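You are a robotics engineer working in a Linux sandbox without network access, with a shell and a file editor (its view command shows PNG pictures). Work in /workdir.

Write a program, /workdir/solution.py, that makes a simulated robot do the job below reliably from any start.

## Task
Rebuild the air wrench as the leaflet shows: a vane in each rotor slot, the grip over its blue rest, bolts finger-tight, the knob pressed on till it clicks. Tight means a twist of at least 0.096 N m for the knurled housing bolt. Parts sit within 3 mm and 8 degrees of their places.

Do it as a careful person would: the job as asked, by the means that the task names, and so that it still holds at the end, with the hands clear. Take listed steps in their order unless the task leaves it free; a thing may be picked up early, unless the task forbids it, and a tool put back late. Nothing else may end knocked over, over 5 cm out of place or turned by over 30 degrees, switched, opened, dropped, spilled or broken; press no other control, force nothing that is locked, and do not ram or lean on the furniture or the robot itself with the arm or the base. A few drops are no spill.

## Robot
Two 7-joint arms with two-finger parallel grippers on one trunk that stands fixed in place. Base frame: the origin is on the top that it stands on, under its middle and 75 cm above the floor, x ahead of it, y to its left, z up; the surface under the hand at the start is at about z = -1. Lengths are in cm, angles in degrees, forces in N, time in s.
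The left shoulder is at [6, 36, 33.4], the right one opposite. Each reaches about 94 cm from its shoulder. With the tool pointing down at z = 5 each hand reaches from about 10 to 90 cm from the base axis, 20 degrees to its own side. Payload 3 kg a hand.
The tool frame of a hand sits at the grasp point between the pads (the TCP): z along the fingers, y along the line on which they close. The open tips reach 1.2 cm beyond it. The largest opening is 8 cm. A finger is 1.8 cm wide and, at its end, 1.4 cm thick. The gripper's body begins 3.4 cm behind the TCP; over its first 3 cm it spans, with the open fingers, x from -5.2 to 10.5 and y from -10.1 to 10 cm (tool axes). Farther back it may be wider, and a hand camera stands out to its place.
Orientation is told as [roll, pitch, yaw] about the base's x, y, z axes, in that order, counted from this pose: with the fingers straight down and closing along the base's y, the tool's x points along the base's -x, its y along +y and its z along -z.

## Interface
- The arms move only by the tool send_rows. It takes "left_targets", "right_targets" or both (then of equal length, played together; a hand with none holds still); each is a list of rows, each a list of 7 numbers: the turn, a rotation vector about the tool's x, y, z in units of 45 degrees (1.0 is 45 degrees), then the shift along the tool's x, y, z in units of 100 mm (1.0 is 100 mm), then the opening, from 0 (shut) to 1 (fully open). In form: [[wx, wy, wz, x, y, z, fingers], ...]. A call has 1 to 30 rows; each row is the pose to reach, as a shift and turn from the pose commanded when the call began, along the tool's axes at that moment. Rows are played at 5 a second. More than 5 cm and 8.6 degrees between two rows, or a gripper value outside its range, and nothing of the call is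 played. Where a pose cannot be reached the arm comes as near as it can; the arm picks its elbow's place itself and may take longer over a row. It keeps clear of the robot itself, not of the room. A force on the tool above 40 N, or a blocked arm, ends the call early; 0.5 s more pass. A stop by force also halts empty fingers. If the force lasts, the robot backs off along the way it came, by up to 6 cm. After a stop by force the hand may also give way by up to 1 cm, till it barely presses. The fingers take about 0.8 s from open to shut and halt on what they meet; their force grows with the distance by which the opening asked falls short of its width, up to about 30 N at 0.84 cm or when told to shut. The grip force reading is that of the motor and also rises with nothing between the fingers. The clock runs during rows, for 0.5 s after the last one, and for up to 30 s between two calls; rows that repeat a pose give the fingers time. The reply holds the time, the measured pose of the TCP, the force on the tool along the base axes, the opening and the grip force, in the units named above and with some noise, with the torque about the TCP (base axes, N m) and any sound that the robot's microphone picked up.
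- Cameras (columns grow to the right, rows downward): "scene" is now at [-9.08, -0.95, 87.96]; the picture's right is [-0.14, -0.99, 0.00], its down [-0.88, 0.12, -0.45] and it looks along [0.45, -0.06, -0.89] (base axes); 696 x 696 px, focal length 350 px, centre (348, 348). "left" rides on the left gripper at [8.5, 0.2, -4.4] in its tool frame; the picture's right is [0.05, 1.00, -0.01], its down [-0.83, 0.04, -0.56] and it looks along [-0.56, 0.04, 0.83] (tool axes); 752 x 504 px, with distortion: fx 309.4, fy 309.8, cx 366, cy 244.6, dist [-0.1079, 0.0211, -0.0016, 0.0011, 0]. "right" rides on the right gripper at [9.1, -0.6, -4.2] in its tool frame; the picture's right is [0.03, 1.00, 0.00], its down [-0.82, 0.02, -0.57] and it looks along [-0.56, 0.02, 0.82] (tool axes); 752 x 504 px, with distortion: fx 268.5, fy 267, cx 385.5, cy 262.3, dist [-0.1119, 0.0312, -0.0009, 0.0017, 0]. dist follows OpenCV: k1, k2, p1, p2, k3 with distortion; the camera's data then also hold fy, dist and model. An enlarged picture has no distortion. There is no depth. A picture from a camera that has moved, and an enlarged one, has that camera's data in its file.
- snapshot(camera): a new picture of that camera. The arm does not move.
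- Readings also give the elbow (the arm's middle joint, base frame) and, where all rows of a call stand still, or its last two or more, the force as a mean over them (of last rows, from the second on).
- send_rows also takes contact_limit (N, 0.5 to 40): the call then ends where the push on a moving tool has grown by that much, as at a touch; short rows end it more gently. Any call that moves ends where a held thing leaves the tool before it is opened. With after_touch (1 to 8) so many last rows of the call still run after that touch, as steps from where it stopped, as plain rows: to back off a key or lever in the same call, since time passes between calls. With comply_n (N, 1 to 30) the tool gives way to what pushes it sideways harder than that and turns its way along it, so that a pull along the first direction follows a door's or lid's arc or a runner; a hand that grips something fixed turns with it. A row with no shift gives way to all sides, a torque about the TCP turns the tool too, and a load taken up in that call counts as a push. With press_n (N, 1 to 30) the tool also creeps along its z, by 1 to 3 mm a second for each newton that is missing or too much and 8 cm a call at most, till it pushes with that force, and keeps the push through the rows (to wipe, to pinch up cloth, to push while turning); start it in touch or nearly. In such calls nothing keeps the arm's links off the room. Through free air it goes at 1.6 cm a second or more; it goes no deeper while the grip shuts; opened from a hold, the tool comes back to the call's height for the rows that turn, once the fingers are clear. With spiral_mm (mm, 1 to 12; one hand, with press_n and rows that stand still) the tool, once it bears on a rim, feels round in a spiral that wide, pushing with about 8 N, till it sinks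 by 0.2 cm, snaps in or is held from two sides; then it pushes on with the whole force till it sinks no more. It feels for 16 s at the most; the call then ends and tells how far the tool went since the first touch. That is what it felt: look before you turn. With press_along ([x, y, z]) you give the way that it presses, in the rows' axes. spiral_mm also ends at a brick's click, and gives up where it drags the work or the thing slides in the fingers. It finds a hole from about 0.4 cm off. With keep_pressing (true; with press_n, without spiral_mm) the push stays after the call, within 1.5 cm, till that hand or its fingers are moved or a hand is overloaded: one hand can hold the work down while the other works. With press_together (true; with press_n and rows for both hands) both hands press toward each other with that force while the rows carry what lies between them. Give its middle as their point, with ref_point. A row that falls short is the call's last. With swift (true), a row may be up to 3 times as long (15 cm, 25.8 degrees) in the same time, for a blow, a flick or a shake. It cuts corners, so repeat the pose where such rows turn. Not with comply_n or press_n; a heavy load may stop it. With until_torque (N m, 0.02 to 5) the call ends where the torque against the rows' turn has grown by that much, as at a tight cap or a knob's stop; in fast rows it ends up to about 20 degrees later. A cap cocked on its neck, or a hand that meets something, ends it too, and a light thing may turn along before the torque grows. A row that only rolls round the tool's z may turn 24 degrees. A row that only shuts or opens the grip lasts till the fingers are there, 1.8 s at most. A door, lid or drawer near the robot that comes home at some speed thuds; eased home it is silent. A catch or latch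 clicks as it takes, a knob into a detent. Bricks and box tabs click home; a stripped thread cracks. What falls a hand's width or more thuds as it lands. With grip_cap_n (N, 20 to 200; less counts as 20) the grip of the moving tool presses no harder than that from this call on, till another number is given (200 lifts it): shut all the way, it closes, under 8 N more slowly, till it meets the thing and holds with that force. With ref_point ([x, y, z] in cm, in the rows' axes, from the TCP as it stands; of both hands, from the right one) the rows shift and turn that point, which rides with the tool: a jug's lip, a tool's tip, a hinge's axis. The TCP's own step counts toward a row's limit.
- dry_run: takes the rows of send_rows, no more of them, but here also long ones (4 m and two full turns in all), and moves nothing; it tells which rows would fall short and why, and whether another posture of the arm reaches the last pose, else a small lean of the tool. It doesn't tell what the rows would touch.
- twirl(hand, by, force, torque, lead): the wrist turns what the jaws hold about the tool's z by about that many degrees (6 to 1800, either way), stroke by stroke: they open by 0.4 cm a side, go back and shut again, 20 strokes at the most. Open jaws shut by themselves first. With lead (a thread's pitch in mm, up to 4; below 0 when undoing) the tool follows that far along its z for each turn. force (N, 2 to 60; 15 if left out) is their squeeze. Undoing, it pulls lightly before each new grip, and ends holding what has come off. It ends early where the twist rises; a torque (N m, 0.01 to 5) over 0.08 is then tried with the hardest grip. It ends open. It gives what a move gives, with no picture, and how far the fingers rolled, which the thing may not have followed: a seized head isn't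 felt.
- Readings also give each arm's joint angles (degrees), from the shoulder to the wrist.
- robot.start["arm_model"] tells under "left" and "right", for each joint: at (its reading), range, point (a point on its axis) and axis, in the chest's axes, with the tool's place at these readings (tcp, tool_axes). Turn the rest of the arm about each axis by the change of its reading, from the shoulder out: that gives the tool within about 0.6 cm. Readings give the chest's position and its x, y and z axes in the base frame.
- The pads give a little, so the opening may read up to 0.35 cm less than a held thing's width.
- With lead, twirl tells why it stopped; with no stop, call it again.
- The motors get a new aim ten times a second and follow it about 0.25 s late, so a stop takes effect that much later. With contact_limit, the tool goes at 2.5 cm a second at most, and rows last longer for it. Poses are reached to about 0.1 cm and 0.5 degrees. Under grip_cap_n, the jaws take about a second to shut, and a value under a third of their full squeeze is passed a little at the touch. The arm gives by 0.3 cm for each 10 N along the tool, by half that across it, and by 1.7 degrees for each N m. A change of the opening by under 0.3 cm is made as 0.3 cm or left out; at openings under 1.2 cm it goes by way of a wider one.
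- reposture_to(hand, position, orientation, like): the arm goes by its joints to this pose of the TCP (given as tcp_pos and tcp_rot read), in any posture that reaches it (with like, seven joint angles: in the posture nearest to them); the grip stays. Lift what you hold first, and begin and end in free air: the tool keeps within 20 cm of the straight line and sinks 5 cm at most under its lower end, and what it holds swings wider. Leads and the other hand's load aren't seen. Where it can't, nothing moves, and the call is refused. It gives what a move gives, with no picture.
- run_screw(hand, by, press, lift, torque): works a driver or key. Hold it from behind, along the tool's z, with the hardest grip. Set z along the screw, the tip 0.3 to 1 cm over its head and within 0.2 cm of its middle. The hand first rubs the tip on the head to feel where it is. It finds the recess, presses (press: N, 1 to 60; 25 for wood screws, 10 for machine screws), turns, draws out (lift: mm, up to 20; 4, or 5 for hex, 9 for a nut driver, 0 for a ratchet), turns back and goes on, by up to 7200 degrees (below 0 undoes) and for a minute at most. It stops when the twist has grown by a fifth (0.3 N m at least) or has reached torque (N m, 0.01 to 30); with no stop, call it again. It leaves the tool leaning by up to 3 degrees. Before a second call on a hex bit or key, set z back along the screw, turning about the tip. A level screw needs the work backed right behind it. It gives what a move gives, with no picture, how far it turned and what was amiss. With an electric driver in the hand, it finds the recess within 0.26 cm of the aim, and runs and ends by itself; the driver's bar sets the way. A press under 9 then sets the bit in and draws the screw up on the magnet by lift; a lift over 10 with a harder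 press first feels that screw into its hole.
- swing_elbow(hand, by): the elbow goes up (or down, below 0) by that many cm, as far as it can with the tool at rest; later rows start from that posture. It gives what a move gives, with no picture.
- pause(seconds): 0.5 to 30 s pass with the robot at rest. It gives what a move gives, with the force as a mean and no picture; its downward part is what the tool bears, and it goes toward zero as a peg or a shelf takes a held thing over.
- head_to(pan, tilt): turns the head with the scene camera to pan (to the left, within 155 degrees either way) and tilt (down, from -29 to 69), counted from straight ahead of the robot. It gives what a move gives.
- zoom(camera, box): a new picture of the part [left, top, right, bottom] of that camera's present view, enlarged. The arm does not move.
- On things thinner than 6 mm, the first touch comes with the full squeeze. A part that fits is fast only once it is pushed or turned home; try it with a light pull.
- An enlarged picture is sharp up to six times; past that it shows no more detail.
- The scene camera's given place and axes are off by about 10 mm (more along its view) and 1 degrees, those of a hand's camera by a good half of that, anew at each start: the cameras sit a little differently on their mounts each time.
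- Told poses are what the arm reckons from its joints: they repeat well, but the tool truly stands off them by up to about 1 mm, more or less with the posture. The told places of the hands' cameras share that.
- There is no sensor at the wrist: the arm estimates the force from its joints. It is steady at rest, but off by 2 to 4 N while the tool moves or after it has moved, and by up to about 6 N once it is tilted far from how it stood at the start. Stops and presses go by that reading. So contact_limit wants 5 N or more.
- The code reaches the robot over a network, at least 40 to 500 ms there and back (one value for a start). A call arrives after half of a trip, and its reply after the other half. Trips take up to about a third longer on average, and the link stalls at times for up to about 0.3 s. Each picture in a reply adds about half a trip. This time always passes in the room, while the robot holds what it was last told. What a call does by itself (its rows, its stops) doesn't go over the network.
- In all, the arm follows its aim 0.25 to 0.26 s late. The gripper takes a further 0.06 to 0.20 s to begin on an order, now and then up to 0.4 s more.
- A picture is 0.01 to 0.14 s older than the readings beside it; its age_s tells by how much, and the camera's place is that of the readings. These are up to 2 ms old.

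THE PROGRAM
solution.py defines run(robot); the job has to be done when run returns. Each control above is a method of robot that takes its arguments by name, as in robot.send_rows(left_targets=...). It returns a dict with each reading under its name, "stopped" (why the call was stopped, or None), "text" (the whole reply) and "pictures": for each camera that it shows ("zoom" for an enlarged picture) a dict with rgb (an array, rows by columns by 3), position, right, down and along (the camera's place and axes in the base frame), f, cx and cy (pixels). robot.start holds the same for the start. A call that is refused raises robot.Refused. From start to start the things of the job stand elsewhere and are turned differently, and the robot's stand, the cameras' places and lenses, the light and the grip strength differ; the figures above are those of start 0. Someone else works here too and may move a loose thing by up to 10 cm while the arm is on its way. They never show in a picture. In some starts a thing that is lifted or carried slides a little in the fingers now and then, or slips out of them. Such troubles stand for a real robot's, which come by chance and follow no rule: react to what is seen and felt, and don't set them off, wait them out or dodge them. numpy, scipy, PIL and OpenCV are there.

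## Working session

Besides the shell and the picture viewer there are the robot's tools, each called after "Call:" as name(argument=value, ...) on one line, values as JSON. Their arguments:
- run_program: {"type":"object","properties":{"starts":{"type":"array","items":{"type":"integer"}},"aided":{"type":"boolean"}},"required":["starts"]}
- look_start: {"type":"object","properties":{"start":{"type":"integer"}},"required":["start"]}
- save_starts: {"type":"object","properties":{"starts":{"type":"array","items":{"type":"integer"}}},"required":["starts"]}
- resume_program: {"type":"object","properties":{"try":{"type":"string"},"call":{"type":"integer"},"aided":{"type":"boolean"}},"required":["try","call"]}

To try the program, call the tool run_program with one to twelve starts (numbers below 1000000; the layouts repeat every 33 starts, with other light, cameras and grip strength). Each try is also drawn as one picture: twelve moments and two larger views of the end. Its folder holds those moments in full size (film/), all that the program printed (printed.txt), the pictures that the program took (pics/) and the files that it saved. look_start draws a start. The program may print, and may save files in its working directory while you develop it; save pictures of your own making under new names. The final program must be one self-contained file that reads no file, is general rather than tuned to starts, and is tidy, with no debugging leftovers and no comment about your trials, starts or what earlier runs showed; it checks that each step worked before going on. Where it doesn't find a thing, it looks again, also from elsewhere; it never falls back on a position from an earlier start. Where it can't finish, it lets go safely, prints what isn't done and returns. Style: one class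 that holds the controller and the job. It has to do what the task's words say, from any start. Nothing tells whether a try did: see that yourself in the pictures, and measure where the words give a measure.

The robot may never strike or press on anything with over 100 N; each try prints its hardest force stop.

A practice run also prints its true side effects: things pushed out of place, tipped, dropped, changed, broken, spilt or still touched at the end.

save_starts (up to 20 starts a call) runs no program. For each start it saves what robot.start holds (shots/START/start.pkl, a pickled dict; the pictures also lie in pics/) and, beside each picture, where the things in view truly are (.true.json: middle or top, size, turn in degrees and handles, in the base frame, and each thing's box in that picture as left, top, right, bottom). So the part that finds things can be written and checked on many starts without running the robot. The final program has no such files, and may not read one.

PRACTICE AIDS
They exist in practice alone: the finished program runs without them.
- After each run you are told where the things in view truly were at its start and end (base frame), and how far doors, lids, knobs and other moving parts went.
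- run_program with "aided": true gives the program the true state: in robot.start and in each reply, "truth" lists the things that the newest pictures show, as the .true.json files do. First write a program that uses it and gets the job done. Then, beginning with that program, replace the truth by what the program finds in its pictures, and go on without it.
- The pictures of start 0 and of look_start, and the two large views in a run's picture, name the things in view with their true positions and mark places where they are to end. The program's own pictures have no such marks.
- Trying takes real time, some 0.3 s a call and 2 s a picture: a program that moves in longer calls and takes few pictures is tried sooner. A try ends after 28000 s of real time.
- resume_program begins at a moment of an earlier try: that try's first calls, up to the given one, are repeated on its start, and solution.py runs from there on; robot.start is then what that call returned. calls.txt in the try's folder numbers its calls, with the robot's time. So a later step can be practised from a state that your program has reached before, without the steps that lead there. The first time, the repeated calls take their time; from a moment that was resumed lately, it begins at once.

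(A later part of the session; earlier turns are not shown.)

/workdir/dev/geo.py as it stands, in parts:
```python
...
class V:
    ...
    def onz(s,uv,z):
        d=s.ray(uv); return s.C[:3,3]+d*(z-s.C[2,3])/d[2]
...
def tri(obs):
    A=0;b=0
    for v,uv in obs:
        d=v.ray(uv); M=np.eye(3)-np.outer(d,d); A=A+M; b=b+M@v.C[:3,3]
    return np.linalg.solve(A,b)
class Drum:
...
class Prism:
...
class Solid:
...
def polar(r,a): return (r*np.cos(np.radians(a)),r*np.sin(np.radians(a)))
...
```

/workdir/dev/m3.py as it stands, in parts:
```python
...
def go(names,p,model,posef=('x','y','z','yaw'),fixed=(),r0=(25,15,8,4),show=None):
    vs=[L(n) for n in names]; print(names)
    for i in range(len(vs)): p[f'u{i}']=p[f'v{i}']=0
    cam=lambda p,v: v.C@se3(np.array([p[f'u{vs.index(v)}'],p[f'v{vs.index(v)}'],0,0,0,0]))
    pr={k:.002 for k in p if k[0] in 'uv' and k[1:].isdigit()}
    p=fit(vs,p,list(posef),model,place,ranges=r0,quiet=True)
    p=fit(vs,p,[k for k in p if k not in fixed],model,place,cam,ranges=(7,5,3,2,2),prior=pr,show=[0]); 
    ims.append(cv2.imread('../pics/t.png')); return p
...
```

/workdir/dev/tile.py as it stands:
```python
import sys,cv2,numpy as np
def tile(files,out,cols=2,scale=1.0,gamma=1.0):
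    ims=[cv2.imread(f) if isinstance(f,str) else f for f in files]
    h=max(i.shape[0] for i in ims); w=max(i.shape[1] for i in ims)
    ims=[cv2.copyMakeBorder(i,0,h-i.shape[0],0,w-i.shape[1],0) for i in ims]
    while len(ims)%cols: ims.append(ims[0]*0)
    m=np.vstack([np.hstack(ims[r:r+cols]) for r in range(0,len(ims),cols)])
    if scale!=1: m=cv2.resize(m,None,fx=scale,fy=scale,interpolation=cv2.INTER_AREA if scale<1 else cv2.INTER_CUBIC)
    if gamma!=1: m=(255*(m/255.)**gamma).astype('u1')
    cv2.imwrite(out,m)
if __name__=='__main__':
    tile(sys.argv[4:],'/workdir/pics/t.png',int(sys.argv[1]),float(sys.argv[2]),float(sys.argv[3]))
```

```bash
cd /workdir; cat dev/geo.py; cat dev/base0.py; cat dev/x1.py
```

```text
"""dev: parametric multi-view edge fit, to measure parts"""
import numpy as np, cv2, pickle
from scipy.spatial.transform import Rotation as Rot
from scipy.ndimage import gaussian_filter1d
from base0 import pose, tool
inv=np.linalg.inv
def se3(v): return pose(v[:3],Rot.from_rotvec(v[3:6],degrees=True).as_matrix())
def ap(T,P): return P@T[:3,:3].T+T[:3,3]
class V:
    def __init__(s,name):
        d=pickle.load(open(name+'.pkl','rb')); p=d['pic']; s.name=name; s.hand=d['cam']; s.read=d['read']
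        s.bgr=cv2.imread(name+'.png'); s.im=np.sqrt(s.bgr.astype('f4')+8)*20
        R=Rot.from_matrix(np.array([p['right'],p['down'],p['along']]).T).as_matrix()
        s.told=pose(p['position'],R); s.C=s.told; s.f=p['f']; s.c=np.array([p['cx'],p['cy']])-.5
    def proj(s,P,C=None):
        q=ap(inv(s.C if C is None else C),P); return s.f*q[...,:2]/q[...,2:]+s.c
    def ray(s,uv):
        d=s.C[:3,:3]@np.r_[(np.array(uv)-s.c)/s.f,1]; return d/np.linalg.norm(d)
    def onz(s,uv,z):
        d=s.ray(uv); return s.C[:3,3]+d*(z-s.C[2,3])/d[2]
    def rect(s,T,hx,hy,res,grid=1.0):
        xs=np.arange(-hx,hx,res); ys=-np.arange(-hy,hy,res); X,Y=np.meshgrid(xs,ys)
        uv=s.proj(ap(T,np.stack([X,Y,0*X],-1))).astype('f4'); im=cv2.remap(s.bgr,uv[...,0],uv[...,1],cv2.INTER_CUBIC)
        im=(255*(im/255.)**.7).astype('u1')
        if grid:
            for gx in np.arange(-np.floor(hx),hx,grid):
                for gy in np.arange(-np.floor(hy),hy,grid):
                    cv2.drawMarker(im,(int(round((gx+hx)/res)),int(round((gy+hy)/res))),(0,255,0) if abs(gx)+abs(gy)>1e-6 else (0,0,255),0,5)
        return im
def tri(obs):
    A=0;b=0
    for v,uv in obs:
        d=v.ray(uv); M=np.eye(3)-np.outer(d,d); A=A+M; b=b+M@v.C[:3,3]
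    return np.linalg.solve(A,b)
class Drum:
    def __init__(s,z0,z1,r0,r1=None,at=(0,0),n=48): s.z=(z0,z1); s.r=(r0,r0 if r1 is None else r1); s.at=np.array(at,float); s.n=n
    def has(s,P):
        t=(P[...,2]-s.z[0])/(s.z[1]-s.z[0]); return (t>=0)&(t<=1)&(np.hypot(P[...,0]-s.at[0],P[...,1]-s.at[1])<s.r[0]+t*(s.r[1]-s.r[0]))
    def edges(s,eye):
        a=np.arange(s.n)*2*np.pi/s.n; c=np.c_[np.cos(a),np.sin(a),0*a]; t=np.c_[-np.sin(a),np.cos(a),0*a]
        P=[c*r+[*s.at,z] for z,r in zip(s.z,s.r)]; T=[t,t]; L=[np.zeros(2*s.n,bool)]
        e=eye[:2]-s.at; b=np.arctan2(e[1],e[0]); w=np.arccos(min(1,s.r[0]/np.hypot(*e)))
        for k in(-1,1):
            u=(np.arange(8)+.5)/8; r=s.r[0]+u*(s.r[1]-s.r[0])
            P.append(np.c_[s.at[0]+r*np.cos(b+k*w),s.at[1]+r*np.sin(b+k*w),s.z[0]+u*(s.z[1]-s.z[0])]); T.append(np.tile([0,0,1.],(8,1))); L.append(np.full(8,abs(s.r[0]-s.r[1])<1e-2))
        return np.vstack(P),np.vstack(T),np.hstack(L)
class Prism:
    def __init__(s,z0,z1,pts,n=3): s.z=(z0,z1); s.p=np.array(pts,float); s.n=n
    def has(s,P):
        m=(P[...,2]>=s.z[0])&(P[...,2]<=s.z[1]); Q=P[m]; a=s.p; b=np.roll(a,-1,0); x=Q[:,:1]; y=Q[:,1:2]
        m[m]=(((a[:,1]>y)!=(b[:,1]>y))&(x<a[:,0]+(y-a[:,1])*(b[:,0]-a[:,0])/(b[:,1]-a[:,1]+1e-12))).sum(1)%2==1
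        return m
    def edges(s,eye):
        P=[];T=[];u=((np.arange(s.n)+.5)/s.n)[:,None]
        for a,b in zip(s.p,np.roll(s.p,-1,0)):
            for A,B in (([*a,s.z[0]],[*b,s.z[0]]),([*a,s.z[1]],[*b,s.z[1]]),([*a,s.z[0]],[*a,s.z[1]])):
                A=np.array(A);B=np.array(B); P.append(A+u*(B-A)); T.append(np.tile((B-A)/np.linalg.norm(B-A),(s.n,1)))
        return np.vstack(P),np.vstack(T),np.zeros(len(P)*s.n,bool)
def Box(x0,x1,y0,y1,z0,z1,turn=0,n=5):
    a=np.radians(turn); R=np.array([[np.cos(a),-np.sin(a)],[np.sin(a),np.cos(a)]])
    return Prism(z0,z1,np.array([[x0,y0],[x1,y0],[x1,y1],[x0,y1]])@R.T,n)
class Solid:
    def __init__(s,add,cut=(),hide=()): s.add=list(add); s.cut=list(cut); s.hide=list(hide)
    def has(s,P):
        m=np.any([a.has(P) for a in s.add],0)
        for c in s.cut: m&=~c.has(P)
        for c in s.hide: m|=c.has(P)
        return m
    def edges(s,eye):
        e=[p.edges(eye) for p in s.add+s.cut]; return [np.concatenate(x) for x in zip(*e)]
    def visible(s,eye):
        P,T,L=s.edges(eye); a=np.cross(T,[.31,.17,.93]); a/=np.linalg.norm(a,axis=1)[:,None]; b=np.cross(T,a); w=np.arange(36)*np.pi/18
        fr=s.has(P[:,None]+.012*(a[:,None]*np.cos(w)[:,None]+b[:,None]*np.sin(w)[:,None])).mean(1)
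        ok=(fr>.1)&(fr<.92)&((abs(fr-.5)>.07)|L)
        d=eye-P; d/=np.linalg.norm(d,axis=1)[:,None]; t=np.r_[.03,.06,.1,np.arange(.15,9,.1)]
        ok[ok]=~s.has(P[ok][:,None]+d[ok][:,None]*t[:,None]).any(1)
        return ok
def fit(views,par,free,model,place,cam=None,ranges=(12,6,3,2,2),prior={},show=None,quiet=False):
    """model(par)->Solid; place(par,i)->T; cam(par,v)->C"""
    par=dict(par)
    def pts(par,i,v,m=None):
        C=cam(par,v) if cam else v.C; T=place(par,i); S=model(par); eye=ap(inv(T),C[:3,3])
        if m is None: m=S.visible(eye)
        P,Tn,_=S.edges(eye); uv=v.proj(ap(T,P[m]),C); t=v.proj(ap(T,P[m]+.01*Tn[m]),C)-uv
        return uv,t/np.linalg.norm(t,axis=1)[:,None],m
    for rg in ranges:
        Js=[];Gs=[];ids=[]; off=np.arange(-rg-2,rg+2.01,.25)
        for i,v in enumerate(views):
            uv,t,m=pts(par,i,v); n=t@np.array([[0,1],[-1,0]])
            J=np.stack([((pts({**par,k:par[k]+1e-4},i,v,m)[0]-uv)*n).sum(1)/1e-4 for k in free],1)
            prof=0
            for a in(-2,-1,0,1,2):
                q=(uv[:,None]+n[:,None]*off[:,None]+a*t[:,None]).astype('f4'); prof=prof+cv2.remap(v.im,q[...,0],q[...,1],cv2.INTER_CUBIC,borderMode=cv2.BORDER_REPLICATE)/5
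            g=np.linalg.norm(gaussian_filter1d(prof,3.5,axis=1,order=1,mode='nearest'),axis=2)*4
            g[(uv<3).any(1)|(uv>np.array(v.im.shape[1::-1])-4).any(1)]=0
            Js.append(J);Gs.append(g);ids.append(np.full(len(J),i))
        J=np.vstack(Js);G=np.vstack(Gs);ids=np.hstack(ids)
        pk=np.zeros_like(G); pk[:,1:-1]=(G[:,1:-1]>G[:,:-2])&(G[:,1:-1]>=G[:,2:]); W=pk*G**2/(G**2+36)
        x=np.zeros(len(free)); L=np.diag([1/prior.get(k,3)**2 for k in free])
        for sg in np.geomspace(rg*.7,max(.5,rg/6),25):
            d=off-(J@x)[:,None]; w=W*np.exp(-d**2/2/sg**2); s=w.sum(1); r=(w*d).sum(1)/(s+1e-9); wt=s/(s+.3)
            H=J.T@(J*wt[:,None])+L; x+=np.linalg.solve(H,J.T@(wt*r)-L@x)
        for k,dx in zip(free,x): par[k]+=dx
    sd=np.sqrt(np.diag(inv(H)))*.4
    if not quiet:
        print(' '.join(f'{k}={par[k]:.3f}'+(f'(±{e:.2f})' if e>.02 else '') for k,e in zip(free,sd)))
        print('rms/support',[(round(float(np.sqrt((wt*r*r)[ids==i].sum()/wt[ids==i].sum())),2),round(float(wt[ids==i].mean()),2)) for i in range(len(views))])
    if show is not None:
        from tile import tile
        ims=[]
        for i in show:
            v=views[i]; im=(255*(v.bgr/255.)**.7).astype('u1')
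            for p in pts(par,i,v)[0]: cv2.circle(im,tuple(int(c) for c in np.round(p*16)),16,(0,255,0),-1,cv2.LINE_AA,4)
            ims.append(im)
        tile(ims,'/workdir/pics/t.png',min(2,len(ims)))
    return par
def polar(r,a): return (r*np.cos(np.radians(a)),r*np.sin(np.radians(a)))
def place(p,i=0): return pose([p['x'],p['y'],p['z']],Rot.from_euler('ZYX',[p['yaw'],p.get('pit',0),p.get('rol',0)],degrees=True).as_matrix())
import numpy as np, cv2, pickle, time
from scipy.spatial.transform import Rotation as Rot
DOWN = np.diag([-1.0, 1.0, -1.0])
def pose(p, R=np.eye(3)):
    T = np.eye(4); T[:3,:3]=R; T[:3,3]=p; return T
def tool(p, yaw=0, pitch=0, roll=0):
    return pose(p, Rot.from_euler('xyz',[roll,pitch,yaw],degrees=True).as_matrix()@DOWN)
class Dev:
    def __init__(s, robot):
        s.r=robot; s.last=robot.start if 'left_tcp_pos' in robot.start else robot.pause(seconds=0.5); s.open={h:s.last[h+'_finger_gap']/8 for h in('left','right')}; s.log=[]
        s.open={h:min(1,v) for h,v in s.open.items()}
        s.cam={}
        pics=robot.start.get('pictures') or {}
        for c in ('left','right','scene'):
            if c in pics: p=pics[c]
            else:
                p=robot.snapshot(camera=c)['pictures'][c]
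            C=pose(p['position'],np.array([p['right'],p['down'],p['along']]).T)
            s.cam[c]=(p, C if c=='scene' else np.linalg.inv(s.tcp(c))@C)
    def tcp(s,h):
        r=s.last[h+'_tcp_rot']; return tool(s.last[h+'_tcp_pos'],r[2],r[1],r[0])
    def move(s,h,*goals,gap=None,step=4.0,turn=8.0,hold=0,quiet=False,**kw):
        T0=s.tcp(h); A=T0; rows=[]
        if gap is not None: s.open[h]=gap/8
        for B in goals:
            rv=Rot.from_matrix(A[:3,:3].T@B[:3,:3]).as_rotvec(); d=B[:3,3]-A[:3,3]
            n=int(max(1,np.ceil(np.linalg.norm(d)/step),np.ceil(np.degrees(np.linalg.norm(rv))/turn)))
            for k in range(1,n+1):
                T=pose(A[:3,3]+d*k/n, A[:3,:3]@Rot.from_rotvec(rv*k/n).as_matrix())
                rows.append(T)
            A=B
        if not rows: rows=[T0]
        rows+= [rows[-1]]*hold
        for i in range(0,len(rows),30):
            out=[]
            for T in rows[i:i+30]:
                D=np.linalg.inv(T0)@T
                out.append([*map(float,Rot.from_matrix(D[:3,:3]).as_rotvec(degrees=True)/45),*map(float,D[:3,3]/10),s.open[h]])
            t=time.time()
            s.last=s.r.send_rows(**{h+'_targets':out},**kw)
            T0=rows[i:i+30][-1]
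            E=s.tcp(h)
            if not quiet or s.last['stopped']: print('move',h,len(out),'clk',s.last['clock'],'wall %.1f'%(time.time()-t),'at',s.last[h+'_tcp_pos'],s.last[h+'_tcp_rot'],'err',np.round(E[:3,3]-T0[:3,3],2),'F',s.last[h+'_ft_force'],'gap',s.last[h+'_finger_gap'],s.last[h+'_gripper_force'],s.last['stopped'],list(s.last['pictures']))
            if s.last['stopped']: break
        return s.last
    def zoom(s,c,P,rad,name):
        p,M=s.cam[c]; C=M if c=='scene' else s.tcp(c)@M
        q=C[:3,:3].T@(np.array(P)-C[:3,3]); u=p['f']*q[0]/q[2]+p['cx']; v=p['f']*q[1]/q[2]+p['cy']; r=p['f']*rad/q[2]
        H,W=p['rgb'].shape[:2]; a=W/H
        box=[int(max(0,u-r*a)),int(max(0,v-r)),int(min(W,u+r*a)),int(min(H,v+r))]
        return s.box(c,box,name)
    def box(s,c,box,name):
        t=time.time()
        s.last={**s.last,**s.r.zoom(camera=c,box=box)}; z=s.last['pictures']['zoom']
        print('zoom',name,box,'wall %.1f'%(time.time()-t),z['rgb'].shape,z['f'],z['cx'],z['cy'])
        s.keep(name,z,c); return z
    def snap(s,c,name):
        s.last={**s.last,**s.r.snapshot(camera=c)}; s.keep(name,s.last['pictures'][c],c)
    def keep(s,name,z,c):
        cv2.imwrite(name+'.png',z['rgb'][...,::-1])
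        pickle.dump(dict(cam=c,pic={k:v for k,v in z.items() if k!='rgb'},read={k:v for k,v in s.last.items() if k!='pictures'}),open(name+'.pkl','wb'))
def rx(a,T):
    T=T.copy(); T[:3,:3]=Rot.from_euler('x',a,degrees=True).as_matrix()@T[:3,:3]; return T
def up(T,dz):
    T=T.copy(); T[2,3]+=dz; return T
def err(d,h,T):
    E=d.tcp(h); return np.r_[E[:3,3]-T[:3,3],Rot.from_matrix(E[:3,:3]@T[:3,:3].T).as_rotvec(degrees=True)].round(2)
def fine(d,h,T,n=3):
    for i in range(n):
        d.move(h,T,hold=1,quiet=True); print('  fine',err(d,h,T))
def extra(d): print('  ',{k:v for k,v in d.last.items() if not k.startswith(('left_','right_','chest','head','text','pictures','clock','truth')) and 'joints allow' not in k and 'times' not in k})
NOSE=np.array([36.387,-8.692,5.137]); TAB=-.93
```

```bash
cd /workdir; python3 dev/tile.py 3 0.7 0.7 runs/010_start0/{knob0,knob1,cover0,cover1,front0,front1}.png; cat runs/010_start0/solution.py | tail -50
```

```text
        pickle.dump(dict(cam=c,pic={k:v for k,v in z.items() if k!='rgb'},read={k:v for k,v in s.last.items() if k!='pictures'}),open(name+'.pkl','wb'))
def rx(a,T):
    T=T.copy(); T[:3,:3]=Rot.from_euler('x',a,degrees=True).as_matrix()@T[:3,:3]; return T
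def up(T,dz):
    T=T.copy(); T[2,3]+=dz; return T
def err(d,h,T):
    E=d.tcp(h); return np.r_[E[:3,3]-T[:3,3],Rot.from_matrix(E[:3,:3]@T[:3,:3].T).as_rotvec(degrees=True)].round(2)
def fine(d,h,T,n=3):
    for i in range(n):
        d.move(h,T,hold=1,quiet=True); print('  fine',err(d,h,T))
def extra(d): print('  ',{k:v for k,v in d.last.items() if not k.startswith(('left_','right_','chest','head','text','pictures','clock','truth')) and 'joints allow' not in k and 'times' not in k})
NOSE=np.array([36.387,-8.692,5.137]); TAB=-.93
def run(robot):
    import io,contextlib
    with contextlib.redirect_stdout(io.StringIO()) as o:
        try: go(robot)
        except Exception as e: print(repr(e))
    open('log.txt','w').write(o.getvalue())
def go(robot):
    d=Dev(robot)
    def view(h,P,yaw,rad,name,dist=19,pitch=0):
        R=tool([0,0,0],yaw,pitch)[:3,:3]; M=d.cam[h][1]
        T=pose(np.array(P)-R@(M[:3,3]+M[:3,2]*dist),R)
        A=d.tcp(h)
        if np.linalg.norm(A[:3,3]-T[:3,3])>12:
            A[2,3]=20; B=T.copy(); B[2,3]=20; d.move(h,A,B,T,hold=1)
        else: d.move(h,T,hold=1)
        d.zoom(h,P,rad,name)
    L,R='left','right'
    d.move(L,tool([42,55,38],25),tool([18,74,38],70))
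    d.move(R,tool([38,-20,25],40),tool([36,0,20],40))
    for i,yaw in enumerate([20,90]): view(R,[46.8,14.2,0],yaw,2,f'knob{i}',17)
    for i,yaw in enumerate([90,170]): view(R,[29.1,29.2,0],yaw,4.5,f'cover{i}',17)
    for i,yaw in enumerate([170,110]): view(R,[11.9,19.6,-.5],yaw,3.3,f'front{i}',19)
    T=tool([29.1,29.2,TAB+.9+1.2],150); d.move(R,up(T,10),up(T,3),gap=4.5); d.move(R,T,step=1,contact_limit=8); d.move(R,gap=0,hold=1); d.move(R,up(T,18),tool([38,-5,28],180))
    d.move(L,tool([42,55,38],25),tool([45,30,30],-45),rx(-60,tool([39,18,20],-90)),hold=1)
    d.zoom(L,[38,-5,26.5],3.5,'cover2')
    T=tool([44,4,TAB+.9+1.2],90); d.move(L,rx(-60,tool([39,35,20],-90))); d.move(R,up(T,20),up(T,2)); d.move(R,T,step=.5,contact_limit=8); d.move(R,gap=5,hold=1); d.move(R,up(T,22))
    TH=pose([43.721,-38.082,6.14],Rot.from_euler('ZY',[118.29,-9.7],degrees=True).as_matrix())
    T=TH@tool([-4.9,0,-1.9],0); d.move(R,up(T,20),up(T,4)); d.move(R,T,step=1,contact_limit=8); d.move(R,gap=0,hold=1); d.move(R,up(T,3),step=.5); d.last=robot.pause(seconds=1); print(d.last['text'])
    d.move(R,up(T,20),tool([40,-8,30],180),hold=1); d.last=robot.pause(seconds=1); print(d.last['text'])
    d.move(L,rx(-60,tool([39,18,20],-90)),hold=1)
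    d.zoom(L,[39,-8,28],8,'hous4'); d.zoom(L,[45,-8,26],3.5,'hous5'); d.snap(R,'hous6')
    d.move(R,up(T,20),up(T,2)); d.move(R,T,step=.5,contact_limit=8); d.move(R,gap=5,hold=1); d.move(R,up(T,25),tool([42,-55,38],25),tool([18,-74,38],-70))
    T=tool([25.3,-32.2,8.85+.1],-90)
    d.move(L,tool([35,10,22],-90),up(T,12),up(T,3),gap=3); d.move(L,T,step=1,contact_limit=8)
    d.move(L,gap=0,hold=2); d.move(L,up(T,4),step=1); d.move(L,up(T,14),tool([38,-8,23],-90),tool([38,-8,23],0),hold=1)
    d.zoom(L,[38,-8,19],5,'s0')
    d.move(R,tool([42,-55,38],25),rx(45,tool([42,-34,18],95)),hold=1)
    d.zoom(R,[38,-8,18],6,'s1'); d.zoom(R,[38,-8,14],2,'s2'); d.zoom(R,[36.4,-6,4],6,'side')
```

View /workdir/pics/t.png

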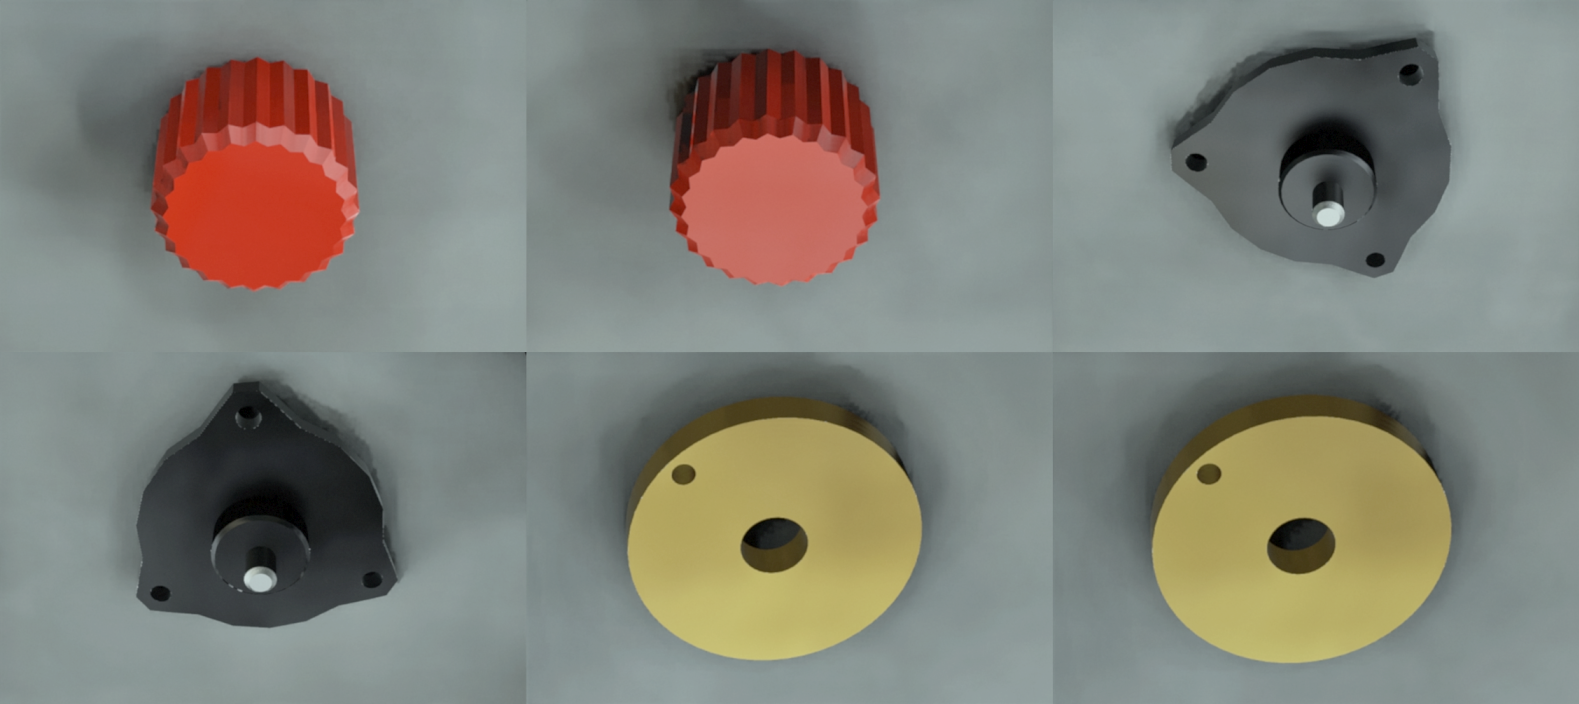

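```bash
cd /workdir; python3 dev/tile.py 2 0.9 0.6 runs/010_start0/{cover2,hous4,hous5,hous6}.png; cat runs/010_start0/log.txt | cut -c1-260 | grep -v '^ *$' | head -40
```

```text
move left 20 clk 5.5 wall 2.1 at [18.06, 74.0, 38.0] [-0.2, -0.2, 69.9] err [0.06 0.   0.  ] F [-1.1, 3.1, 1.5] gap 8.0 0.1 None []
move right 11 clk 9.4 wall 1.6 at [36.01, -0.12, 20.09] [-0.2, -0.1, 39.8] err [ 0.01 -0.12  0.09] F [-0.6, -1.3, -0.1] gap 8.0 0.0 None []
move right 10 clk 13.1 wall 1.3 at [46.16, 14.45, 9.78] [0.3, 0.3, 20.0] err [-0.1   0.21 -0.03] F [0.7, -0.5, 0.2] gap 8.0 0.0 None []
zoom knob0 [333, 231, 428, 295] wall 0.8 (503, 752, 3) 2085.4 415.5 245.9
move right 10 clk 16.6 wall 1.2 at [46.59, 13.59, 9.77] [0.0, 0.3, 90.1] err [ 0.01 -0.11 -0.04] F [0.4, 0.4, -0.3] gap 8.0 0.1 None []
zoom knob1 [338, 233, 432, 296] wall 0.7 (503, 752, 3) 2121.7 380.3 234.1
move right 13 clk 20.8 wall 1.4 at [28.87, 28.69, 9.8] [-0.2, -0.2, 89.9] err [-0.01 -0.01 -0.01] F [1.5, -1.0, -0.7] gap 8.0 0.1 None []
zoom cover0 [279, 190, 492, 333] wall 0.8 (503, 752, 3) 914.6 376.9 254.2
move right 12 clk 24.7 wall 1.3 at [29.49, 28.91, 9.83] [-0.2, 0.1, 170.3] err [-0.06  0.01  0.02] F [1.9, -0.4, -0.5] gap 8.0 0.1 None []
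zoom cover1 [279, 190, 492, 332] wall 0.7 (503, 752, 3) 921.5 376.9 256.1
move right 12 clk 27.7 wall 1.0 at [19.78, 22.96, 20.08] [0.0, -0.1, 170.1] err [6.31 3.82 9.12] F [0.6, -0.8, -0.5] gap 8.0 0.2 None []
zoom front0 [383, 227, 472, 287] wall 1.0 (503, 752, 3) 2211.7 25.8 295.8
move right 13 clk 29.8 wall 0.7 at [19.78, 22.98, 19.94] [0.0, -0.2, 170.1] err [7.49 4.97 8.98] F [0.7, -0.8, 0.0] gap 8.0 0.0 None []
zoom front1 [383, 228, 472, 287] wall 0.8 (503, 752, 3) 2243.2 20.8 292.3
move right 6 clk 32.6 wall 0.9 at [29.11, 29.22, 4.22] [0.0, 0.2, 150.2] err [0.01 0.02 0.05] F [0.4, -0.7, -0.2] gap 4.5 0.1 None []
move right 4 clk 34.8 wall 0.8 at [29.1, 29.19, 1.11] [0.0, 0.2, 149.7] err [ 0.   -0.01 -0.06] F [0.2, 0.6, 1.6] gap 4.5 0.0 None []
move right 2 clk 36.5 wall 1.0 at [29.06, 29.2, 1.14] [0.1, -0.1, 149.7] err [-0.04  0.01  0.03] F [0.2, 0.3, 1.1] gap 2.48 30.0 None []
move right 15 clk 40.5 wall 2.5 at [37.96, -5.06, 28.1] [-0.2, 0.1, 179.8] err [-0.04 -0.06  0.1 ] F [0.2, -0.1, -1.7] gap 2.48 30.1 None []
move left 28 clk 47.8 wall 4.2 at [38.9, 18.03, 19.93] [0.0, -59.8, -89.6] err [-0.1   0.03 -0.07] F [1.9, 3.0, 1.3] gap 8.0 0.0 None []
zoom cover2 [286, 304, 388, 372] wall 1.0 (503, 752, 3) 2183.6 587.5 -421.3
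move left 5 clk 51.1 wall 1.6 at [39.17, 34.95, 19.91] [-0.2, -60.3, -90.0] err [ 0.17 -0.05 -0.09] F [0.4, 1.3, 1.1] gap 8.0 0.0 None []
move right 17 clk 55.4 wall 2.8 at [43.89, 4.0, 3.37] [1.0, 0.1, 90.3] err [-0.11  0.    0.2 ] F [-2.2, -1.0, 8.5] gap 2.45 29.3 None []
move right 5 clk 56.7 wall 1.0 at [43.86, 4.01, 3.37] [1.0, 0.2, 90.4] err [-0.14  0.01  2.2 ] F [1.1, -1.6, 2.8] gap 2.45 29.6 stopped in row 2 (right hand): the force on the tool changed by as much as was asked; the commanded pose now lies on the row's line,
move right 2 clk 58.5 wall 0.9 at [43.94, 4.03, 3.45] [0.1, -0.1, 90.3] err [0.08 0.02 0.08] F [0.6, 0.3, 2.7] gap 4.95 0.1 None []
move right 5 clk 60.5 wall 0.8 at [43.91, 4.03, 22.99] [-0.3, 0.2, 89.8] err [-0.09  0.03 -0.18] F [1.4, -1.1, -0.6] gap 4.95 0.0 None []
move right 16 clk 64.6 wall 1.7 at [45.96, -42.08, 7.43] [0.2, -10.0, 118.5] err [ 0.1  -0.03 -0.01] F [0.2, -1.1, 0.0] gap 4.95 0.1 None []
move right 4 clk 67.2 wall 0.9 at [45.9, -42.04, 3.51] [-0.3, -9.6, 118.4] err [0.04 0.01 0.07] F [0.7, 1.0, 0.6] gap 4.95 0.0 None []
move right 2 clk 68.9 wall 1.1 at [45.88, -42.04, 3.5] [-0.2, -9.7, 118.4] err [-0.02  0.   -0.01] F [0.8, 0.5, 0.7] gap 2.8 29.9 None []
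move right 6 clk 71.0 wall 1.6 at [45.82, -42.07, 6.47] [0.1, -9.6, 118.3] err [-0.04 -0.02  0.03] F [1.0, -1.2, -4.7] gap 2.8 30.1 None []
clock: 72.9
left_tcp_pos: [39.17, 34.97, 19.91]
left_tcp_rot: [-0.2, -60.3, -90.0]
left_ft_force: [0.6, 1.1, 1.4]
left_mean force: [0.52, 1.14, 1.35]
left_wrist_torque: [0.01, 0.15, 0.14]
left_finger_gap: 8.0
left_gripper_force: 0.1
left_joint angles: [53.8, -36.0, -82.1, 158.6, 25.1, 54.3, -128.0]
left_elbow: [2.18, 55.11, 59.6]
right_tcp_pos: [45.82, -42.04, 6.45]
```

View /workdir/pics/t.png

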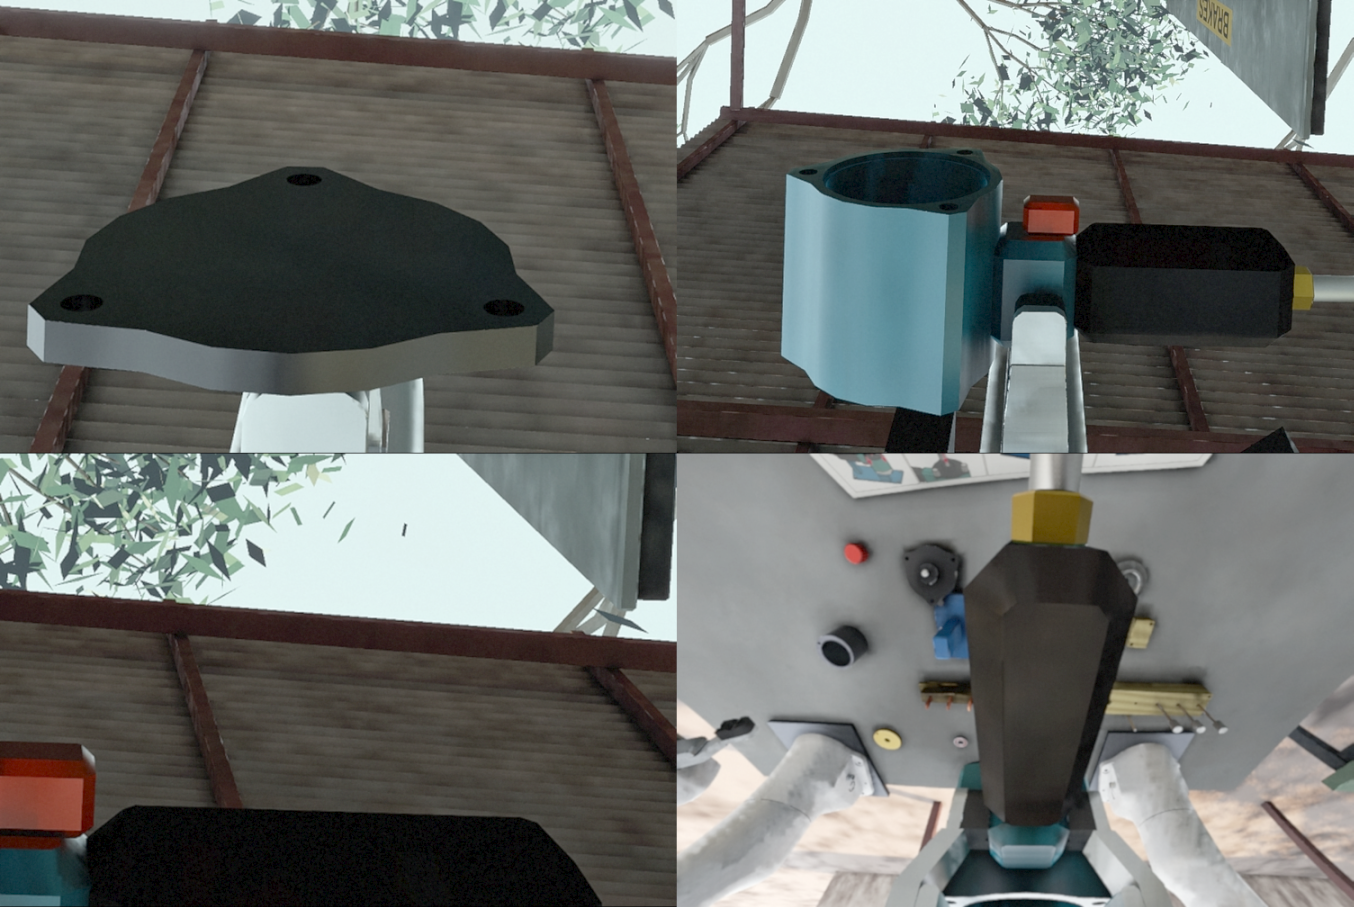

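```bash
cd /workdir; cat dev/m3.py | head -40; python3 -c "
import json,glob
f=sorted(glob.glob('shots/7/pics/*scene*.true.json'))[0]
d=json.load(open(f))
for t in (d if isinstance(d,list) else d.get('things',d)): print(str(t)[:260])
" | head -40
```

```text
from geo import *
from tile import tile
N=pickle.load(open('nose0.pkl','rb')); HE=se3(np.array([N[f'c{i}'] for i in range(6)])); TN=place({**N,'pit':0,'rol':0})
def L(n):
    v=V('../runs/005_start0/'+n)
    if v.hand=='right': v.C=v.told@HE
    return v
e=1e-3
def go(names,p,model,posef=('x','y','z','yaw'),fixed=(),r0=(25,15,8,4),show=None):
    vs=[L(n) for n in names]; print(names)
    for i in range(len(vs)): p[f'u{i}']=p[f'v{i}']=0
    cam=lambda p,v: v.C@se3(np.array([p[f'u{vs.index(v)}'],p[f'v{vs.index(v)}'],0,0,0,0]))
    pr={k:.002 for k in p if k[0] in 'uv' and k[1:].isdigit()}
    p=fit(vs,p,list(posef),model,place,ranges=r0,quiet=True)
    p=fit(vs,p,[k for k in p if k not in fixed],model,place,cam,ranges=(7,5,3,2,2),prior=pr,show=[0]); 
    ims.append(cv2.imread('../pics/t.png')); return p
ims=[]
if __name__=='__main__':
    go(['rear1','rear0'],dict(x=44.1,y=-22,z=-.97,yaw=-133,r=2.8,h=.8,rh=1.75,H=1.6,rp=1.42,rc=1.5,zc=1.52,zp=.8,rs=.62,xp=2.42,rq=.23),
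      lambda p:Solid([Drum(0,p['h'],p['r']),Drum(p['h']-e,p['H'],p['rh'])],[Drum(p['zp'],p['zc']+e,p['rp']),Drum(p['zc'],p['H']+e,p['rp'],p['rc']),Drum(-e,p['zp']+e,p['rs']),Drum(-e,p['h']+e,p['rq'],at=(p['xp'],0),n=24)]))
    go(['bear0','bear1'],dict(x=46.7,y=-7.4,z=-.97,yaw=0,r=1.4,h=.8,c=.08,ri=.6,ci=.08,s0=.85,s1=1.13),
      lambda p:Solid([Drum(p['c'],p['h']-p['c'],p['r']),Drum(p['h']-p['c'],p['h'],p['r'],p['r']-p['c']),Drum(p['h']-e,p['h']+.015,p['s1'])],[Drum(-e,p['h']-p['ci']+e,p['ri']),Drum(p['h']-p['ci'],p['h']+e,p['ri'],p['ri']+p['ci']),Drum(p['h'],p['h']+.016,p['s0'])]),posef='xyz',fixed=['yaw'])
    def rotor(p):
        pts=[]
        for k in range(0,360,60):
            R=Rot.from_euler('z',k,degrees=True).as_matrix()[:2,:2]; w=p['w']; xo=np.sqrt(p['r']**2-w*w); a=np.degrees(np.arcsin(w/p['r']))
            pts+=[R@q for q in [(xo,-w),(p['ri'],-w),(p['ri'],w),(xo,w)]+[polar(p['r'],a+(60-2*a)*j/4) for j in(1,2,3)]]
        return Solid([Prism(p['z0'],p['z1'],pts),Drum(p['z1'],p['H']-p['c'],p['rs']),Drum(p['H']-p['c'],p['H'],p['rs'],p['rs']-p['c'])])
    go(['rotor0','rotor1'],dict(x=16.6,y=-8.5,z=-.97,yaw=-165,r=2,w=.19,ri=.85,z0=2,z1=6.4,H=8.1,c=.15,rs=.56),rotor,fixed=['z'])
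    go(['cyl0','cyl1'],dict(x=33.9,y=19.8,z=-.97,yaw=50,r=2.8,h=4.4,ri=2.28,e=-.2,xp=2.42,rq=.23),
      lambda p:Solid([Drum(0,p['h'],p['r'])],[Drum(-e,p['h']+e,p['ri'],at=(p['e'],0)),Drum(-e,p['h']+e,p['rq'],at=(p['xp'],0),n=24)]),r0=(50,30,20,10,5))
    for n,xy in (('cyl0',(33.9,19.8)),('cyl1',(33.9,19.8))):
      go([n],dict(x=33.9,y=19.8,z=-.97,yaw=50,r=2.8,h=4.4,ri=2.28,e=-.2,xp=2.42,rq=.23),
      lambda p:Solid([Drum(0,p['h'],p['r'])],[Drum(-e,p['h']+e,p['ri'],at=(p['e'],0)),Drum(-e,p['h']+e,p['rq'],at=(p['xp'],0),n=24)]),r0=(50,30,20,10,5),fixed=['r'])
    tile(ims[:3]+ims[4:5],'../pics/t.png',2,.8)
{'name': 'motor bearing', 'centre': [45.0, 12.1, -0.2], 'size': [2.8, 2.8, 0.8], 'yaw': -85.0, 'tilt': 0, 'foot_top_z': [-0.6, 0.2], 'box': [266, 328, 274, 336]}
{'name': 'brass front plate', 'centre': [36.5, 18.1, -0.2], 'size': [5.6, 5.6, 0.8], 'yaw': 70.0, 'tilt': 0, 'foot_top_z': [-0.6, 0.2], 'box': [248, 349, 265, 364]}
{'name': 'slotted rotor', 'centre': [29.8, -13.5, 1.4], 'size': [3.9, 4.0, 8.1], 'yaw': 6.0, 'tilt': 90, 'foot_top_z': [-1.4, 4.2], 'box': [338, 342, 361, 357]}
{'name': 'dark motor cylinder', 'centre': [32.4, 8.1, 1.6], 'size': [5.6, 5.6, 4.4], 'yaw': -28.0, 'tilt': 0, 'foot_top_z': [-0.6, 3.8], 'box': [277, 348, 296, 368]}
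{'name': 'rotor vane', 'centre': [26.4, -11.7, 2.2], 'size': [1.0, 0.3, 4.3], 'yaw': 6.0, 'tilt': 0, 'foot_top_z': [0.0, 4.3]}
{'name': 'silver rear plate', 'centre': [26.3, 16.4, 0.2], 'size': [5.6, 5.6, 1.6], 'yaw': 22.0, 'tilt': 0, 'foot_top_z': [-0.6, 1.0], 'box': [257, 374, 275, 390]}
{'name': 'motor bearing', 'centre': [13.7, 24.8, -0.2], 'size': [2.8, 2.8, 0.8], 'yaw': 126.0, 'tilt': 0, 'foot_top_z': [-0.6, 0.2], 'box': [240, 421, 250, 431]}
{'name': 'teal wrench housing', 'centre': [39.9, -41.3, 2.2], 'size': [20.7, 7.6, 6.6], 'yaw': -100.0, 'tilt': 10, 'foot_top_z': [-2.8, 7.1], 'box': [386, 291, 443, 316]}
{'name': 'black back cover', 'centre': [55.8, -30.4, 0.7], 'size': [7.6, 7.6, 2.6], 'yaw': 68.0, 'tilt': 0, 'foot_top_z': [-0.6, 2.0], 'box': [363, 277, 382, 293]}
{'name': 'knurled housing bolt', 'centre': [29.6, -33.4, 4.3], 'size': [1.4, 1.4, 9.7], 'yaw': -84.0, 'tilt': 2, 'foot_top_z': [-0.6, 9.2], 'box': [403, 323, 410, 335]}
{'name': 'knurled housing bolt', 'centre': [30.1, -37.2, 4.3], 'size': [1.4, 1.4, 9.7], 'yaw': -84.0, 'tilt': 0, 'foot_top_z': [-0.6, 9.1], 'box': [413, 319, 420, 332]}
{'name': 'knurled housing bolt', 'centre': [30.6, -41.0, 4.3], 'size': [1.4, 1.4, 9.7], 'yaw': -84.0, 'tilt': 2, 'foot_top_z': [-0.6, 9.2], 'box': [422, 315, 429, 328]}
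{'name': 'red power knob', 'centre': [28.5, -3.1, 0.2], 'size': [2.4, 2.4, 1.6], 'yaw': -135.0, 'tilt': 0, 'foot_top_z': [-0.6, 1.0], 'box': [318, 357, 325, 365]}
{'name': 'leaflet', 'centre': [66.7, -0.2, 13.0], 'size': [42.9, 19.7, 27.1], 'yaw': -86.0, 'tilt': 0, 'foot_top_z': [-0.6, 26.5], 'box': [216, 203, 351, 314]}
```

```bash
cd /workdir/dev; cat > m6.py <<'E'
import m3
from m3 import *
def L(n):
    v=V('../runs/010_start0/'+n)
    if v.hand=='right': v.C=v.told@HE
    return v
m3.L=L
import json,glob
d=json.load(open(sorted(glob.glob('../shots/0/pics/*scene*.true.json'))[0]))
for t in (d if isinstance(d,list) else d.get('things',d)):
    if any(k in t['name'] for k in('knob','cover','front')): print(t)
def lobes(p):
    return [polar(r,a+k) for k in(0,120,240) for r,a in((p['R'],-4.4),(p['R'],4.4),(p['r'],22.2),(p['r'],41),(p['r'],60),(p['r'],79),(p['r'],97.8))]
def cover(p):
    return Solid([Prism(0,p['h'],lobes(p)),Drum(p['h']-e,p['H']-p['c'],p['rh']),Drum(p['H']-p['c'],p['H'],p['rh'],p['rh']-p['c']),Drum(p['H']-e,p['S']-p['cs'],p['rs'],n=24),Drum(p['S']-p['cs'],p['S'],p['rs'],p['rt'],n=24)],[Drum(-e,p['h']+e,p['rb'],at=polar(p['Rb'],a),n=24) for a in(0,120,240)])
v0,v1=L('cover0'),L('cover1')
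print(tri([(v0,((1328-1053)/.7,215/.7)),(v1,(260/.7,(580-352)/.7))]), v1.onz((248/.7,(417-352)/.7),-.4))
a=v1.onz((248/.7,(417-352)/.7),-.4); t=tri([(v0,((1328-1053)/.7,215/.7)),(v1,(260/.7,(580-352)/.7))])
go(['cover0','cover1'],dict(x=t[0],y=t[1],z=t[2]-2.6,yaw=np.degrees(np.arctan2(*(a-t)[1::-1])),R=4.25,r=3.41,h=.6,H=1.7,c=.1,rh=1.3,S=2.6,cs=.1,rs=.38,rt=.27,rb=.3,Rb=3.55),cover)
go(['knob0','knob1'],dict(x=46.8,y=14.2,z=-.93,yaw=0,r=1.15,H=1.6,c=.12,rt=1.03),lambda p:Solid([Drum(0,p['H']-p['c'],p['r']),Drum(p['H']-p['c'],p['H'],p['r'],p['rt'])]),posef='xyz',fixed=['yaw'])
v=L('front0'); c=v.onz(((774-526)/.7,(546-352)/.7),-.13); a=v.onz(((683-526)/.7,(474-352)/.7),-.13)
go(['front0'],dict(x=c[0],y=c[1],z=-.93,yaw=np.degrees(np.arctan2(*(a-c)[1::-1])),r=2.8,h=.8,rs=.63,xp=2.42,rq=.22),lambda p:Solid([Drum(0,p['h'],p['r'])],[Drum(-e,p['h']+e,p['rs']),Drum(-e,p['h']+e,p['rq'],at=(p['xp'],0),n=24)]),fixed=['r'])
tile(ims,'../pics/t.png',2,.9)
E
python3 m6.py
```

```text
{'name': 'brass front plate', 'centre': [11.9, 19.6, -0.6], 'size': [5.6, 5.6, 0.8], 'yaw': 41.0, 'tilt': 0, 'foot_top_z': [-1.0, -0.2], 'box': [245, 436, 269, 460]}
{'name': 'black back cover', 'centre': [29.1, 29.2, 0.3], 'size': [7.6, 7.6, 2.6], 'yaw': -3.0, 'tilt': 0, 'foot_top_z': [-1.0, 1.6], 'box': [207, 374, 236, 401]}
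{'name': 'red power knob', 'centre': [46.8, 14.2, -0.2], 'size': [2.4, 2.4, 1.6], 'yaw': 126.0, 'tilt': 0, 'foot_top_z': [-1.0, 0.6], 'box': [272, 321, 281, 330]}
[28.69218231 29.25733703  1.53380692] [32.24757727 29.04889025 -0.4       ]
['cover0', 'cover1']
x=28.686 y=29.252 z=-0.963 yaw=-3.276 R=4.248 r=3.406 h=0.580 H=1.585 c=0.103 rh=1.305 S=2.596 cs=0.148 rs=0.406 rt=0.288 rb=0.289 Rb=3.561 u0=-0.004 v0=-0.007 u1=-0.004 v1=0.007
rms/support [(0.4, 0.61), (0.41, 0.58)]
['knob0', 'knob1']
x=46.845 y=14.198 z=-0.939 r=1.173 H=1.594 c=0.172 rt=1.029 u0=-0.003 v0=-0.006 u1=-0.003 v1=0.006
rms/support [(0.49, 0.38), (0.51, 0.26)]
['front0']
x=11.889 y=19.651 z=-0.895 yaw=40.701(±0.05) h=0.790 rs=0.636 xp=2.420 rq=0.219 u0=-0.000 v0=-0.000
rms/support [(0.23, 0.71)]
```

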